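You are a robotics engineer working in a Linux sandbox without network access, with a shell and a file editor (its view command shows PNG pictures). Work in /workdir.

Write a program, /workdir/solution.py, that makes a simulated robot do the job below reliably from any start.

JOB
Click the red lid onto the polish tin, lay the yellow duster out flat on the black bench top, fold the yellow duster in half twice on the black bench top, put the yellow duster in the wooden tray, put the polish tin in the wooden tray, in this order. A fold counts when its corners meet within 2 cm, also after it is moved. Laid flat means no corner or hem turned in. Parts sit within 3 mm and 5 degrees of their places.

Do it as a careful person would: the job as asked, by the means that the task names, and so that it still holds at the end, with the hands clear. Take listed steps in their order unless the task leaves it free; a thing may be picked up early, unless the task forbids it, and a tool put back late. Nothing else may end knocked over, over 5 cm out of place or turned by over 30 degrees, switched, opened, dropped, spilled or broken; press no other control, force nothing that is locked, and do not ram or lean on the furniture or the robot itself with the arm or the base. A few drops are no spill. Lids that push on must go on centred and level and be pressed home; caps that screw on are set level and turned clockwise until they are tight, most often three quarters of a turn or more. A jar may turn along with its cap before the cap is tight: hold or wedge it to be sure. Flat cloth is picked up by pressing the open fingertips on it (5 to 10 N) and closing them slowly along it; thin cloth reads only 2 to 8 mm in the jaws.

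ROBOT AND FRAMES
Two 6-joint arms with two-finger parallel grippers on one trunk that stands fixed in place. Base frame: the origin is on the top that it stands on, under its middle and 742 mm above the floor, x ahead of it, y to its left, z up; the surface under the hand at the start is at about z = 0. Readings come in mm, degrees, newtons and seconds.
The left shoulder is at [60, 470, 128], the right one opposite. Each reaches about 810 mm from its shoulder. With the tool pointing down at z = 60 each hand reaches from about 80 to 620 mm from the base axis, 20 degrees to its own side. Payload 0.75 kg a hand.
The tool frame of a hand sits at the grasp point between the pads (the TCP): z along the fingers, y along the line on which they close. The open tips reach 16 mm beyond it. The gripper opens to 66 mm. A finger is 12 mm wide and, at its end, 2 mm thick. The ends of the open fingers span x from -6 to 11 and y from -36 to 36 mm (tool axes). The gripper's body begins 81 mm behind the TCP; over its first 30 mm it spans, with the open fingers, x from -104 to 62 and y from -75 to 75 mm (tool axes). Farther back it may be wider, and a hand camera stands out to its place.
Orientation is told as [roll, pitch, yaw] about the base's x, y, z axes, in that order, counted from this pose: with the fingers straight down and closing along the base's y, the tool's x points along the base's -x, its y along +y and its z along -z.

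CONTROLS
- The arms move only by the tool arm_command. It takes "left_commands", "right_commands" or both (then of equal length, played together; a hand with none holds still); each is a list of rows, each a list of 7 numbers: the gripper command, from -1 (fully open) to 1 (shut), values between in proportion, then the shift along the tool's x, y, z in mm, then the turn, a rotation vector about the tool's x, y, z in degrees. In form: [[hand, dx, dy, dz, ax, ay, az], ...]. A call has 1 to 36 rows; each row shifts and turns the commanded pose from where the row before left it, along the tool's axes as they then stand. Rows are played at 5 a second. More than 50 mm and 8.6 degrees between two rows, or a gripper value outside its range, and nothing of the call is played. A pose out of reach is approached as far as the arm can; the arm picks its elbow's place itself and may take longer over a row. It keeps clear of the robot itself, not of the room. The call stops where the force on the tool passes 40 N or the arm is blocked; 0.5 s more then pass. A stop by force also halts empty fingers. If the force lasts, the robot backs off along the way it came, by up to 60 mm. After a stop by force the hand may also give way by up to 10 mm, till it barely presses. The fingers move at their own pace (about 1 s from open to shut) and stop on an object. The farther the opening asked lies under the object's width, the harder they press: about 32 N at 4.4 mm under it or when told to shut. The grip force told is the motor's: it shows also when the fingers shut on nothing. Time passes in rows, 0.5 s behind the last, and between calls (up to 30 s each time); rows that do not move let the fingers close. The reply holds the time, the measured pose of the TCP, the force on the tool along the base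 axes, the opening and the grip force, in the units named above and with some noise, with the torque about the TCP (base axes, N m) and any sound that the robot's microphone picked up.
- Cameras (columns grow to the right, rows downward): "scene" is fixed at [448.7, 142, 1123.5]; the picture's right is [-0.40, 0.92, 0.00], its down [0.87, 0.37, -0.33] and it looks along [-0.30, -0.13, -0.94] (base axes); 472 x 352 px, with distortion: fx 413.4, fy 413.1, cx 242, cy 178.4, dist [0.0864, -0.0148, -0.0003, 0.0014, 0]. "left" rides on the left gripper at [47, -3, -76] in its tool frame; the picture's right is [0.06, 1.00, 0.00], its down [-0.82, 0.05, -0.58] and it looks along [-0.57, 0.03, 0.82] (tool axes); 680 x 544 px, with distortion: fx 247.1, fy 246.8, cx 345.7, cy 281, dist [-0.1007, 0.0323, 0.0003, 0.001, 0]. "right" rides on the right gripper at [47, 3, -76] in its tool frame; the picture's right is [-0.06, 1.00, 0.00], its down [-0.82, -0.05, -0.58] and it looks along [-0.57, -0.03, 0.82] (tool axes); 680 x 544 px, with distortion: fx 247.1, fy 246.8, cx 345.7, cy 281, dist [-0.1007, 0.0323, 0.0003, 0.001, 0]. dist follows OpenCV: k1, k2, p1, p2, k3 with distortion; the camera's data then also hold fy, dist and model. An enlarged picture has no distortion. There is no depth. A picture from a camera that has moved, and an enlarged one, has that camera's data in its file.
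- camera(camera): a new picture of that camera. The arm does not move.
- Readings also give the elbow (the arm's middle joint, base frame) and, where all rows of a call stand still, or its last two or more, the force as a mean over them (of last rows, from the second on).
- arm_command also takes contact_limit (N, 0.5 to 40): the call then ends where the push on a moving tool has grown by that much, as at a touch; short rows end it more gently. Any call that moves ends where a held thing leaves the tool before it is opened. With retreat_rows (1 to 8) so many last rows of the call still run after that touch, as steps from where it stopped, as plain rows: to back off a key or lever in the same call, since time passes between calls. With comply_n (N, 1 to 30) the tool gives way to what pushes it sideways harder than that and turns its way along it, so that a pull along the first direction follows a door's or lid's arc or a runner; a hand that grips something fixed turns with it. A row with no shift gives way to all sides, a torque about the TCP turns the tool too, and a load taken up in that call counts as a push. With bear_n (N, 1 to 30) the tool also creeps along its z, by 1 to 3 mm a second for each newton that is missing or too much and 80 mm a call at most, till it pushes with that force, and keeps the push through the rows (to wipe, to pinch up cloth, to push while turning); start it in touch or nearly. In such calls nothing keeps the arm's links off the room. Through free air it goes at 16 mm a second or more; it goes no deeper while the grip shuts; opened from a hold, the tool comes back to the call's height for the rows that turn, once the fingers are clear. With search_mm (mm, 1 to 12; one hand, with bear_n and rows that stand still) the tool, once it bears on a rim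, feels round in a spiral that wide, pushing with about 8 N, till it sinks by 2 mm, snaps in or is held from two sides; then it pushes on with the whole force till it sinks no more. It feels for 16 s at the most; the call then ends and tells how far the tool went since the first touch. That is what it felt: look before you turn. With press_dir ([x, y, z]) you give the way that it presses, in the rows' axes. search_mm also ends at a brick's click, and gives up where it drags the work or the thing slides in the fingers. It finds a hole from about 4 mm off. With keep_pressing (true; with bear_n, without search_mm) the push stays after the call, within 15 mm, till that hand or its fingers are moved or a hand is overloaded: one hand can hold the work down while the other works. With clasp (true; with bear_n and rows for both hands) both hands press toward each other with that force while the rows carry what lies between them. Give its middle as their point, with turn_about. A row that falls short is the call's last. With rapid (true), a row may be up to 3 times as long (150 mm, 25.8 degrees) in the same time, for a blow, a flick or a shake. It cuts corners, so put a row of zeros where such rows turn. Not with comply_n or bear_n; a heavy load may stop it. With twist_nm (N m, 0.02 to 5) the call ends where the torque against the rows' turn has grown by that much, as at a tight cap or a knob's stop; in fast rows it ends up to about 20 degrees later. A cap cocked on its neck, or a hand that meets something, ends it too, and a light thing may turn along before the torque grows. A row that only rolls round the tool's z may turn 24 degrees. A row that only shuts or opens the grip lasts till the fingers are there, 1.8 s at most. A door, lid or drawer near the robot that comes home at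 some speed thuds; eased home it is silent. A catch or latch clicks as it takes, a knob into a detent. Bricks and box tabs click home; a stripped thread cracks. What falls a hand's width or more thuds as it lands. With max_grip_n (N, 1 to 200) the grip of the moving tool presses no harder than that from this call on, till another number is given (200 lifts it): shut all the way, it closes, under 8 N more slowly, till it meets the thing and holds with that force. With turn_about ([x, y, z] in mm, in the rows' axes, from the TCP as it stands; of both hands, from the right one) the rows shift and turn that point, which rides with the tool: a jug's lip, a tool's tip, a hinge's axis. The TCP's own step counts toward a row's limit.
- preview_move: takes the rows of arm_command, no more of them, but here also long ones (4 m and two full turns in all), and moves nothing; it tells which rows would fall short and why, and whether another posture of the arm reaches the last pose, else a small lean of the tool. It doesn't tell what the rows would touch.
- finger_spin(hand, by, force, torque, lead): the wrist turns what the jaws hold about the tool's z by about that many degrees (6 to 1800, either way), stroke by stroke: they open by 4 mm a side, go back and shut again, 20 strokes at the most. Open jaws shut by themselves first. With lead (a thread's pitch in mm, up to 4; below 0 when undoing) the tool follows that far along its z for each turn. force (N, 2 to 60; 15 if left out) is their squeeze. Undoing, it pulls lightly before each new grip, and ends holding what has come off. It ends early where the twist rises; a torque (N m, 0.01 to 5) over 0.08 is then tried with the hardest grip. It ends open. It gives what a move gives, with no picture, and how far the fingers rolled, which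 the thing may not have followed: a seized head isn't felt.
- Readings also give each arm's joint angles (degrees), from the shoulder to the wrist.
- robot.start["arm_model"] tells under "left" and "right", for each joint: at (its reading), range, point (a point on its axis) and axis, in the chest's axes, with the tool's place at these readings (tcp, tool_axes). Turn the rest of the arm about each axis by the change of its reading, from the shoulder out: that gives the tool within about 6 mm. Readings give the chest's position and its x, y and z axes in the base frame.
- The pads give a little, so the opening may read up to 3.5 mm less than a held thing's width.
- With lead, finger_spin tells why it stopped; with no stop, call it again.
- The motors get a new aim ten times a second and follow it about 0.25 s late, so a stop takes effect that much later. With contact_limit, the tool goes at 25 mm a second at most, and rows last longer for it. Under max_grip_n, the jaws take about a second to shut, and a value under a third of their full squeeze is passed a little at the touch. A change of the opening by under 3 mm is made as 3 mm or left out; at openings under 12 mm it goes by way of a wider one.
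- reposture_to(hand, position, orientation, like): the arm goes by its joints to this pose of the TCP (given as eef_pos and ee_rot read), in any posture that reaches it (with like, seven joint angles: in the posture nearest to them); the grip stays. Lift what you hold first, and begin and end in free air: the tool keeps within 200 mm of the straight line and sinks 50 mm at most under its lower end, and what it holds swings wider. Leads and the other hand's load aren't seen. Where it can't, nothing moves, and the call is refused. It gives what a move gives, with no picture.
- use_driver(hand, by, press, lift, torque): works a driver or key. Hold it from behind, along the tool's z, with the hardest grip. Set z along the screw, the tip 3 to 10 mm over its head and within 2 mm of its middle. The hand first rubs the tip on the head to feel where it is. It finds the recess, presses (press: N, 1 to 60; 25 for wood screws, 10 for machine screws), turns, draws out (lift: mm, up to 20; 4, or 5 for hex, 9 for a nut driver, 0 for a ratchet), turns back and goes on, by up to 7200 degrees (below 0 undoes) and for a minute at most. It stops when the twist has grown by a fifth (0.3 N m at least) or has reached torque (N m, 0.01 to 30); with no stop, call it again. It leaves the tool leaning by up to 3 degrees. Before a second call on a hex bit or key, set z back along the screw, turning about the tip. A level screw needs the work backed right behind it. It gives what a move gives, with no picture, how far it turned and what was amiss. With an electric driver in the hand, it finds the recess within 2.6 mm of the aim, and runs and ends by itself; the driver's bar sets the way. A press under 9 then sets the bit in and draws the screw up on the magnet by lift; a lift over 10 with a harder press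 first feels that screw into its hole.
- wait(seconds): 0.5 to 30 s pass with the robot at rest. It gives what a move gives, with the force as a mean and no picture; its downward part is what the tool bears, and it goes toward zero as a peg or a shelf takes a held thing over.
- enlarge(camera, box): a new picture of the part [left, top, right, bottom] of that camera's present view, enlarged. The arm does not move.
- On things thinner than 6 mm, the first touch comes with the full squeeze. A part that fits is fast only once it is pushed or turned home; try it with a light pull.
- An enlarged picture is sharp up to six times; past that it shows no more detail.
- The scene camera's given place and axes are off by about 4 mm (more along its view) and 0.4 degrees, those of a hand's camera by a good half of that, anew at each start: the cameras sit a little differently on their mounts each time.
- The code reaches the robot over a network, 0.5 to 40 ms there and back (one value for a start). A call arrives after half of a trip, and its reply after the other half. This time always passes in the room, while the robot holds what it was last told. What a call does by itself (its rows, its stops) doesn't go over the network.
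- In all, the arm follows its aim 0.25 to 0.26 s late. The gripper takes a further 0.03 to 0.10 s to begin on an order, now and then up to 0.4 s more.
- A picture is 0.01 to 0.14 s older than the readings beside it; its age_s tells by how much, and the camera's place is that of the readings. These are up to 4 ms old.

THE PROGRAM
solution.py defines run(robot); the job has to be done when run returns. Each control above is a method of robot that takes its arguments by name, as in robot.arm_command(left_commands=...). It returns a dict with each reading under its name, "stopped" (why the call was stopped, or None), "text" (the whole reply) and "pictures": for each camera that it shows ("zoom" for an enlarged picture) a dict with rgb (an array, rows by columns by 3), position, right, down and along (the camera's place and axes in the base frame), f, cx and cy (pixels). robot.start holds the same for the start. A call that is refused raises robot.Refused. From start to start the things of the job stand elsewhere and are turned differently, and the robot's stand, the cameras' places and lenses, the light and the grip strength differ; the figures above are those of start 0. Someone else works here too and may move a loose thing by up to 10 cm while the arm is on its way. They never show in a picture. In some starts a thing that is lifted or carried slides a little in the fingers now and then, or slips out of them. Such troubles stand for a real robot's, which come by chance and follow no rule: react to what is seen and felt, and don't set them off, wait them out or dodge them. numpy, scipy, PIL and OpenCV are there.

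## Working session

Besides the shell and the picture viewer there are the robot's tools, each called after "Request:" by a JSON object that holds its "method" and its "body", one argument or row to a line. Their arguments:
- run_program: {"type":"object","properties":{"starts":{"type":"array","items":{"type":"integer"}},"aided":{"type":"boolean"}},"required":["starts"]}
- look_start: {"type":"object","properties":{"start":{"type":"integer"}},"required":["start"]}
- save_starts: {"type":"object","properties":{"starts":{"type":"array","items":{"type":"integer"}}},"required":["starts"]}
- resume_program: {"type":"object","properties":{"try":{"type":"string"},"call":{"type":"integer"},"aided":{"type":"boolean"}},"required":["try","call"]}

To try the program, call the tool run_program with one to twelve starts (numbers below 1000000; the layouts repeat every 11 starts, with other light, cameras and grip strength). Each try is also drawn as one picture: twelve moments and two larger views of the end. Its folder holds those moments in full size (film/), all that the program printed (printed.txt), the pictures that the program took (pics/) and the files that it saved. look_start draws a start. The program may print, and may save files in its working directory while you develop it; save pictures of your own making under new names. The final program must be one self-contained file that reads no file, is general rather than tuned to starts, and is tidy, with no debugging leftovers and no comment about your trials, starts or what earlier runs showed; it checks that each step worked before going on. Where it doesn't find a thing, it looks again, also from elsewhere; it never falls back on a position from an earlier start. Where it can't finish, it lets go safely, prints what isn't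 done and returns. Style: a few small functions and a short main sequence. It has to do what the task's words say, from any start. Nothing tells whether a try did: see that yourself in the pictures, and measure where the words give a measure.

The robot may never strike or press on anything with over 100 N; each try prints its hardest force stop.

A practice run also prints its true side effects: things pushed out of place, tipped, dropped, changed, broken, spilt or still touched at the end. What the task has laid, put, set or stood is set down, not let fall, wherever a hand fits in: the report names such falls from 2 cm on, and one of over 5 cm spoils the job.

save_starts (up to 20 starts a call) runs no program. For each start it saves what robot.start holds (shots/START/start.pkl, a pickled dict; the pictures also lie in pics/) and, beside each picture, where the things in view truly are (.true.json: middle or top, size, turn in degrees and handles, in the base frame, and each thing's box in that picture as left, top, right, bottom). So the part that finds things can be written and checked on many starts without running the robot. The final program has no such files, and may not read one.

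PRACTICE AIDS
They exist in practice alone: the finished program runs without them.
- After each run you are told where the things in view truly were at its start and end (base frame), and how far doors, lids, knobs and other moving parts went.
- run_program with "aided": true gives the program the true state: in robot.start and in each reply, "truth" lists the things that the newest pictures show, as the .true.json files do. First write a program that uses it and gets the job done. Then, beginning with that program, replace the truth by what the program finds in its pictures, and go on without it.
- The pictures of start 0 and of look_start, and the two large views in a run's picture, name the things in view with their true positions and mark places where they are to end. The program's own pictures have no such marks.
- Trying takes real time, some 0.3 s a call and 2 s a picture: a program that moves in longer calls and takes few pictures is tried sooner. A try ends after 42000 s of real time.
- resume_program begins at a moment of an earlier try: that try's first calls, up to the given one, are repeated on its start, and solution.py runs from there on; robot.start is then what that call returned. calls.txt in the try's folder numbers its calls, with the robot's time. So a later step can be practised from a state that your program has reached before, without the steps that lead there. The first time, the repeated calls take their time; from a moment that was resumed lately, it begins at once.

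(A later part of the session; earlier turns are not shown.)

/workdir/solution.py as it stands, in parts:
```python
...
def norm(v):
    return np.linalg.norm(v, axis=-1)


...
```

Request:
{"method": "run_program", "body": {
  "starts": [349,350,351,352,353,354,355,356,357,358]
}}

```text
start 349: the program ran to its end; ended at 1018 s after 740 calls; force stops 1, the hardest at 42 N; side effects: none; picture: runs/084_start349/film.png
truly, at the start (base frame, mm): polish tin middle [338.0, -382.0, 18.0], turned -163.0 degrees; polish tin lid middle [314.0, -189.0, 7.0], turned -130.0 degrees; yellow duster middle [-141.0, -80.0, 25.0], its own corners [[-93.0, -109.0, 1.0], [-103.0, 23.0, 2.0], [-108.0, -115.0, 35.0], [-178.0, -186.0, 1.0]], 20% lying open; black bench top top [90.0, 0.0, 0.0], turned 90.0 degrees; wooden tray top [132.0, 213.0, 6.0], turned 95.0 degrees; wooden tray middle [132.0, 213.0, 14.0], turned 95.0 degrees
truly, at the end (base frame, mm): polish tin middle [37.0, 220.0, 24.0], turned -97.0 degrees; polish tin lid middle [37.0, 220.0, 39.0], turned -96.0 degrees; yellow duster middle [176.0, 228.0, 10.0], its own corners [[245.0, 302.0, 10.0], [246.0, 304.0, 7.0], [251.0, 297.0, 17.0], [246.0, 300.0, 11.0]], 26% lying open; black bench top top [90.0, 0.0, 0.0], turned 90.0 degrees; wooden tray top [142.0, 221.0, 6.0], turned 92.0 degrees; wooden tray middle [142.0, 221.0, 14.0], turned 92.0 degrees

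start 350: the program ran to its end; ended at 423 s after 324 calls; force stops 0; side effects: none; picture: runs/084_start350/film.png
truly, at the start (base frame, mm): polish tin middle [309.0, -303.0, 18.0], turned 141.0 degrees; polish tin lid middle [295.0, -422.0, 7.0], turned -18.0 degrees; yellow duster middle [-132.0, -77.0, 25.0], its own corners [[-83.0, -110.0, 1.0], [-99.0, 26.0, 2.0], [-110.0, -138.0, 14.0], [-179.0, -189.0, 1.0]], 20% lying open; black bench top top [90.0, 0.0, 0.0], turned 90.0 degrees; wooden tray top [206.0, 222.0, 6.0], turned 104.0 degrees; wooden tray middle [206.0, 222.0, 14.0], turned 104.0 degrees
truly, at the end (base frame, mm): polish tin middle [301.0, 295.0, 24.0], turned -164.0 degrees; polish tin lid middle [301.0, 295.0, 39.0], turned 55.0 degrees; yellow duster middle [196.0, 224.0, 10.0], its own corners [[244.0, 320.0, 11.0], [243.0, 317.0, 13.0], [245.0, 317.0, 7.0], [246.0, 317.0, 9.0]], 26% lying open; black bench top top [90.0, 0.0, 0.0], turned 90.0 degrees; wooden tray top [206.0, 222.0, 6.0], turned 104.0 degrees; wooden tray middle [206.0, 222.0, 14.0], turned 104.0 degrees

start 351: the program ran to its end; ended at 634 s after 462 calls; force stops 0; side effects: none; picture: runs/084_start351/film.png
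truly, at the start (base frame, mm): polish tin middle [343.0, -267.0, 18.0], turned 96.0 degrees; polish tin lid middle [268.0, -511.0, 7.0], turned 130.0 degrees; yellow duster middle [-189.0, -143.0, 22.0], its own corners [[-142.0, -154.0, 1.0], [-171.0, -23.0, 1.0], [-146.0, -175.0, 12.0], [-155.0, -261.0, 1.0]], 23% lying open; black bench top top [90.0, -100.0, 0.0], turned 90.0 degrees; wooden tray top [189.0, 247.0, 6.0], turned 99.0 degrees; wooden tray middle [189.0, 247.0, 14.0], turned 99.0 degrees
truly, at the end (base frame, mm): polish tin middle [292.0, 313.0, 24.0], turned 149.0 degrees; polish tin lid middle [292.0, 313.0, 39.0], turned -130.0 degrees; yellow duster middle [186.0, 248.0, 10.0], its own corners [[242.0, 339.0, 10.0], [241.0, 334.0, 9.0], [240.0, 337.0, 7.0], [243.0, 331.0, 23.0]], 27% lying open; black bench top top [90.0, -100.0, 0.0], turned 90.0 degrees; wooden tray top [189.0, 247.0, 6.0], turned 99.0 degrees; wooden tray middle [189.0, 247.0, 14.0], turned 99.0 degrees

start 352: the program ran to its end; ended at 748 s after 542 calls; force stops 0; side effects: none; picture: runs/084_start352/film.png
truly, at the start (base frame, mm): polish tin middle [277.0, -281.0, 18.0], turned 155.0 degrees; polish tin lid middle [351.0, -390.0, 7.0], turned 147.0 degrees; yellow duster middle [-152.0, -170.0, 23.0], its own corners [[-108.0, -198.0, 1.0], [-106.0, -56.0, 2.0], [-104.0, -203.0, 45.0], [-201.0, -278.0, 1.0]], 23% lying open; black bench top top [90.0, -100.0, 0.0], turned 90.0 degrees; wooden tray top [218.0, 224.0, 6.0], turned 96.0 degrees; wooden tray middle [218.0, 224.0, 14.0], turned 96.0 degrees
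truly, at the end (base frame, mm): polish tin middle [322.0, 284.0, 24.0], turned -164.0 degrees; polish tin lid middle [322.0, 284.0, 39.0], turned -146.0 degrees; yellow duster middle [195.0, 221.0, 11.0], its own corners [[248.0, 307.0, 11.0], [255.0, 303.0, 21.0], [253.0, 309.0, 15.0], [252.0, 306.0, 13.0]], 26% lying open; black bench top top [90.0, -100.0, 0.0], turned 90.0 degrees; wooden tray top [218.0, 224.0, 6.0], turned 96.0 degrees; wooden tray middle [218.0, 224.0, 14.0], turned 96.0 degrees

start 353: the program ran to its end; ended at 868 s after 612 calls; force stops 0; side effects: none; picture: runs/084_start353/film.png
truly, at the start (base frame, mm): polish tin middle [333.0, -314.0, 18.0], turned 115.0 degrees; polish tin lid middle [255.0, -461.0, 7.0], turned 87.0 degrees; yellow duster middle [-141.0, -60.0, 23.0], its own corners [[-80.0, -84.0, 1.0], [-99.0, 50.0, 2.0], [-107.0, -101.0, 10.0], [-190.0, -172.0, 1.0]], 22% lying open; black bench top top [90.0, 0.0, 0.0], turned 90.0 degrees; wooden tray top [145.0, 232.0, 6.0], turned 97.0 degrees; wooden tray middle [145.0, 232.0, 14.0], turned 97.0 degrees
truly, at the end (base frame, mm): polish tin middle [46.0, 175.0, 24.0], turned 172.0 degrees; polish tin lid middle [46.0, 175.0, 39.0], turned 169.0 degrees; yellow duster middle [177.0, 231.0, 10.0], its own corners [[231.0, 320.0, 7.0], [239.0, 314.0, 20.0], [241.0, 317.0, 14.0], [232.0, 322.0, 8.0]], 27% lying open; black bench top top [90.0, 0.0, 0.0], turned 90.0 degrees; wooden tray top [145.0, 232.0, 6.0], turned 97.0 degrees; wooden tray middle [145.0, 232.0, 14.0], turned 97.0 degrees

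start 354: the program ran to its end; ended at 676 s after 488 calls; force stops 0; side effects: none; picture: runs/084_start354/film.png
truly, at the start (base frame, mm): polish tin middle [290.0, -128.0, 18.0], turned 77.0 degrees; polish tin lid middle [280.0, -231.0, 7.0], turned 141.0 degrees; yellow duster middle [-142.0, -60.0, 20.0], its own corners [[-95.0, -93.0, 1.0], [-82.0, 39.0, 2.0], [-134.0, -115.0, 33.0], [-145.0, -174.0, 1.0]], 24% lying open; black bench top top [90.0, 0.0, 0.0], turned 90.0 degrees; wooden tray top [203.0, 213.0, 6.0], turned 86.0 degrees; wooden tray middle [203.0, 213.0, 14.0], turned 86.0 degrees
truly, at the end (base frame, mm): polish tin middle [309.0, 250.0, 24.0], turned 107.0 degrees; polish tin lid middle [309.0, 250.0, 39.0], turned 179.0 degrees; yellow duster middle [192.0, 213.0, 10.0], its own corners [[271.0, 286.0, 11.0], [266.0, 282.0, 10.0], [267.0, 284.0, 8.0], [265.0, 280.0, 18.0]], 26% lying open; black bench top top [90.0, 0.0, 0.0], turned 90.0 degrees; wooden tray top [203.0, 213.0, 6.0], turned 86.0 degrees; wooden tray middle [203.0, 213.0, 14.0], turned 86.0 degrees

start 355: the program ran to its end; ended at 1226 s after 867 calls; force stops 0; side effects: none; picture: runs/084_start355/film.png
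truly, at the start (base frame, mm): polish tin middle [287.0, -219.0, 18.0], turned -111.0 degrees; polish tin lid middle [325.0, -465.0, 7.0], turned -121.0 degrees; yellow duster middle [-170.0, -111.0, 25.0], its own corners [[-115.0, -114.0, 1.0], [-190.0, -9.0, 2.0], [-115.0, -146.0, 24.0], [-171.0, -222.0, 1.0]], 18% lying open; black bench top top [90.0, -100.0, 0.0], turned 90.0 degrees; wooden tray top [78.0, 219.0, 6.0], turned 95.0 degrees; wooden tray middle [78.0, 219.0, 14.0], turned 95.0 degrees
truly, at the end (base frame, mm): polish tin middle [-21.0, 253.0, 24.0], turned -72.0 degrees; polish tin lid middle [-21.0, 253.0, 39.0], turned -35.0 degrees; yellow duster middle [128.0, 215.0, 10.0], its own corners [[213.0, 280.0, 15.0], [211.0, 279.0, 9.0], [208.0, 280.0, 7.0], [211.0, 276.0, 17.0]], 26% lying open; black bench top top [90.0, -100.0, 0.0], turned 90.0 degrees; wooden tray top [87.0, 216.0, 6.0], turned 95.0 degrees; wooden tray middle [87.0, 216.0, 14.0], turned 95.0 degrees

start 356: the program ran to its end; ended at 681 s after 474 calls; force stops 0; side effects: none; picture: runs/084_start356/film.png
truly, at the start (base frame, mm): polish tin middle [314.0, -193.0, 18.0], turned 44.0 degrees; polish tin lid middle [216.0, -525.0, 7.0], turned -7.0 degrees; yellow duster middle [-140.0, -101.0, 24.0], its own corners [[-86.0, -123.0, 1.0], [-107.0, 2.0, 2.0], [-109.0, -140.0, 25.0], [-179.0, -208.0, 1.0]], 19% lying open; black bench top top [90.0, -100.0, 0.0], turned 90.0 degrees; wooden tray top [213.0, 179.0, 6.0], turned 85.0 degrees; wooden tray middle [213.0, 179.0, 14.0], turned 85.0 degrees
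truly, at the end (base frame, mm): polish tin middle [330.0, 217.0, 24.0], turned 91.0 degrees; polish tin lid middle [330.0, 217.0, 39.0], turned 107.0 degrees; yellow duster middle [185.0, 178.0, 10.0], its own corners [[262.0, 251.0, 7.0], [261.0, 250.0, 9.0], [262.0, 253.0, 11.0], [260.0, 244.0, 21.0]], 26% lying open; black bench top top [90.0, -100.0, 0.0], turned 90.0 degrees; wooden tray top [213.0, 179.0, 6.0], turned 85.0 degrees; wooden tray middle [213.0, 179.0, 14.0], turned 85.0 degrees

start 357: the program ran to its end; ended at 994 s after 732 calls; force stops 0; side effects: none; picture: runs/084_start357/film.png
truly, at the start (base frame, mm): polish tin middle [343.0, -540.0, 18.0], turned 112.0 degrees; polish tin lid middle [269.0, -383.0, 7.0], turned -113.0 degrees; yellow duster middle [-134.0, -170.0, 24.0], its own corners [[-75.0, -199.0, 1.0], [-100.0, -77.0, 2.0], [-114.0, -216.0, 42.0], [-145.0, -284.0, 1.0]], 21% lying open; black bench top top [90.0, -100.0, 0.0], turned 90.0 degrees; wooden tray top [188.0, 238.0, 6.0], turned 107.0 degrees; wooden tray middle [188.0, 238.0, 14.0], turned 107.0 degrees
truly, at the end (base frame, mm): polish tin middle [309.0, 224.0, 24.0], turned -169.0 degrees; polish tin lid middle [309.0, 224.0, 39.0], turned -77.0 degrees; yellow duster middle [169.0, 244.0, 10.0], its own corners [[218.0, 335.0, 7.0], [222.0, 329.0, 22.0], [220.0, 335.0, 14.0], [220.0, 334.0, 8.0]], 27% lying open; black bench top top [90.0, -100.0, 0.0], turned 90.0 degrees; wooden tray top [188.0, 238.0, 6.0], turned 107.0 degrees; wooden tray middle [188.0, 238.0, 14.0], turned 107.0 degrees

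start 358: the program ran to its end; ended at 695 s after 498 calls; force stops 0; side effects: none; picture: runs/084_start358/film.png
truly, at the start (base frame, mm): polish tin middle [251.0, -212.0, 18.0], turned 168.0 degrees; polish tin lid middle [300.0, -333.0, 7.0], turned -88.0 degrees; yellow duster middle [-196.0, -110.0, 25.0], its own corners [[-164.0, -148.0, 1.0], [-145.0, -19.0, 2.0], [-147.0, -116.0, 59.0], [-212.0, -218.0, 7.0]], 18% lying open; black bench top top [90.0, -100.0, 0.0], turned 90.0 degrees; wooden tray top [73.0, 220.0, 6.0], turned 91.0 degrees
truly, at the end (base frame, mm): polish tin middle [-32.0, 271.0, 24.0], turned -162.0 degrees; polish tin lid middle [-32.0, 271.0, 39.0], turned -33.0 degrees; yellow duster middle [121.0, 217.0, 10.0], its own corners [[206.0, 276.0, 7.0], [200.0, 278.0, 18.0], [205.0, 282.0, 17.0], [203.0, 273.0, 9.0]], 26% lying open; black bench top top [90.0, -100.0, 0.0], turned 90.0 degrees; wooden tray top [73.0, 220.0, 6.0], turned 91.0 degrees; wooden tray middle [73.0, 220.0, 14.0], turned 91.0 degrees
```

```bash
cd /workdir && cmp solution.py runs/084_start349/solution.py && echo same && python3 - <<'E'
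import numpy as np
D={349:[[245,302,10],[246,304,7],[251,297,17],[246,300,11]],350:[[244,320,11],[243,317,13],[245,317,7],[246,317,9]],351:[[242,339,10],[241,334,9],[240,337,7],[243,331,23]],
352:[[248,307,11],[255,303,21],[253,309,15],[252,306,13]],353:[[231,320,7],[239,314,20],[241,317,14],[232,322,8]],354:[[271,286,11],[266,282,10],[267,284,8],[265,280,18]],
355:[[213,280,15],[211,279,9],[208,280,7],[211,276,17]],356:[[262,251,7],[261,250,9],[262,253,11],[260,244,21]],357:[[218,335,7],[222,329,22],[220,335,14],[220,334,8]],358:[[206,276,7],[200,278,18],[205,282,17],[203,273,9]]}
for k,C in D.items():
    C=np.array(C,float); print(k, round(np.linalg.norm(C[:,None]-C,axis=2).max(),1), end='; ')
E
echo; timeout 100 python3 dev/stages.py 084; timeout 100 python3 dev/packets.py 084 >/dev/null
```

```text
same
349 13.2; 350 6.3; 351 17.3; 352 12.8; 353 16.4; 354 11.0; 355 11.2; 356 15.8; 357 16.6; 358 12.7; 
runs/084_start349 ..................FFFFFFFF.FSSSPPPPPPPPPP
runs/084_start350 ....FFSSSPPPPPPPPPP
runs/084_start351 ........FFF.FFSSSPPPPPPPPPP
runs/084_start352 ..........FFF.F.FFFSSPPPPPPPPPP
runs/084_start353 ....FFFSSSPPPPPP.......FFFSSPPPPPPPPPP
runs/084_start354 ........FFF.FF.FSSSPPPPPPPPPP
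runs/084_start355 .......................FF.....F.FFSSSPPPPPPPPPP
runs/084_start356 ...........FFFSSSPPPPPPPPPP
runs/084_start357 ......F.F.FF.FFF..FFFFF.FF.F.F.FFSSPPPPPPPPPP
runs/084_start358 .......FFFF.FF.FSSSPPPPPPPPPP
```

View /workdir/v/flat.png

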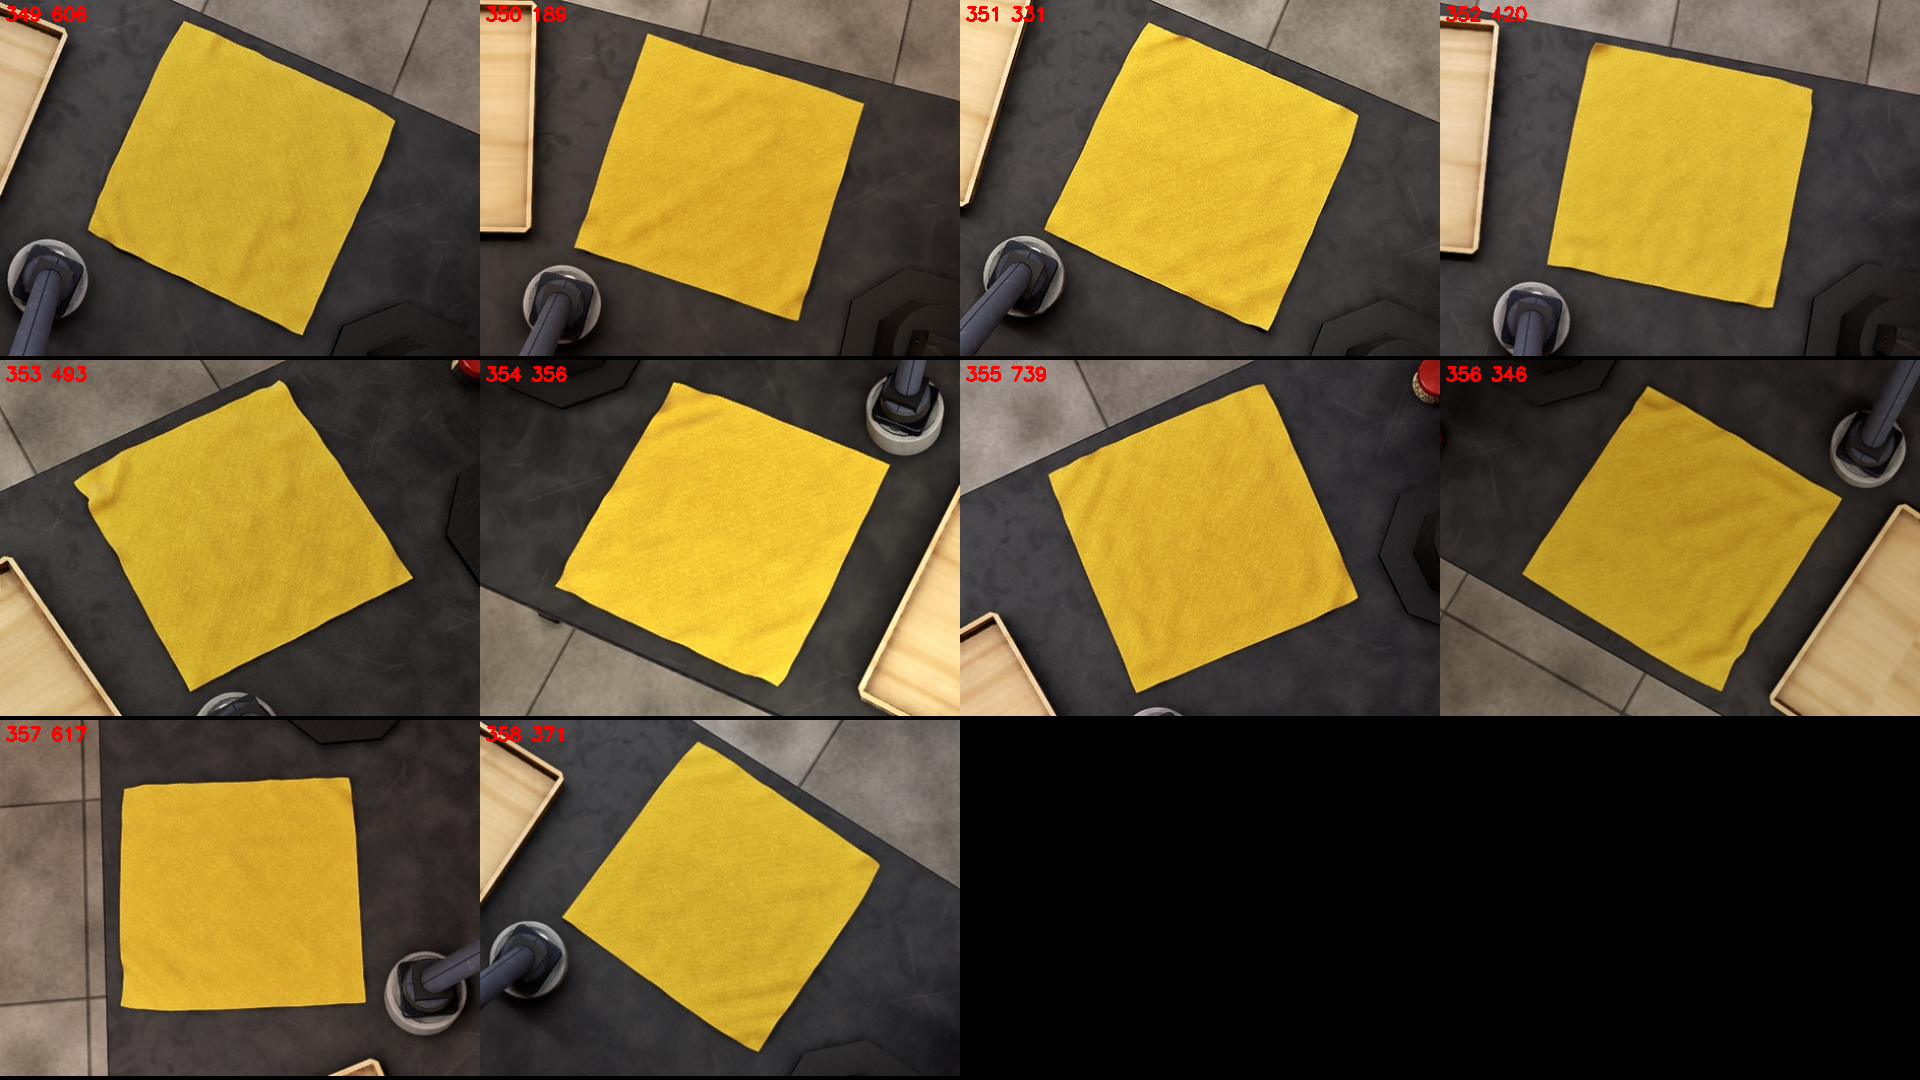

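View /workdir/v/z.png

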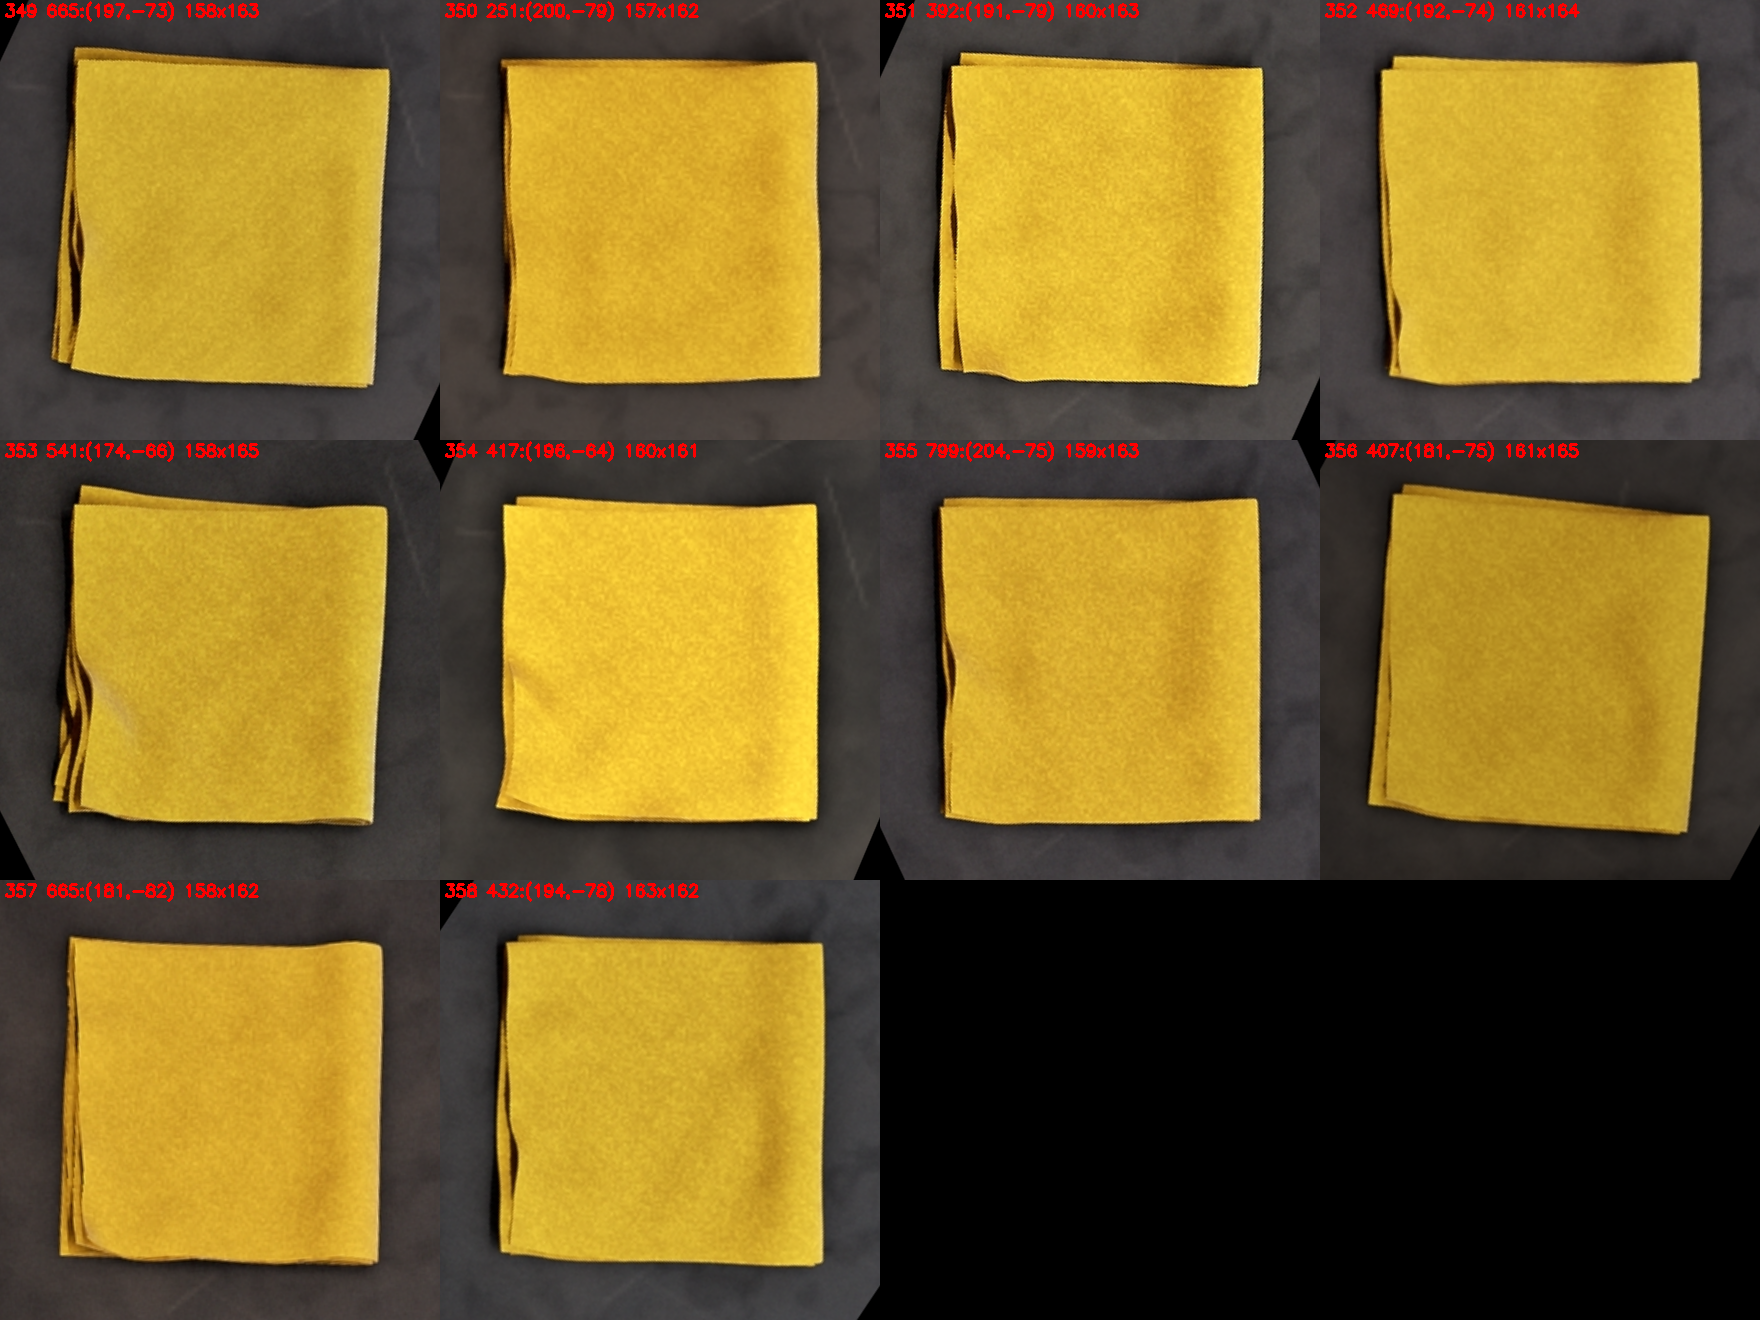

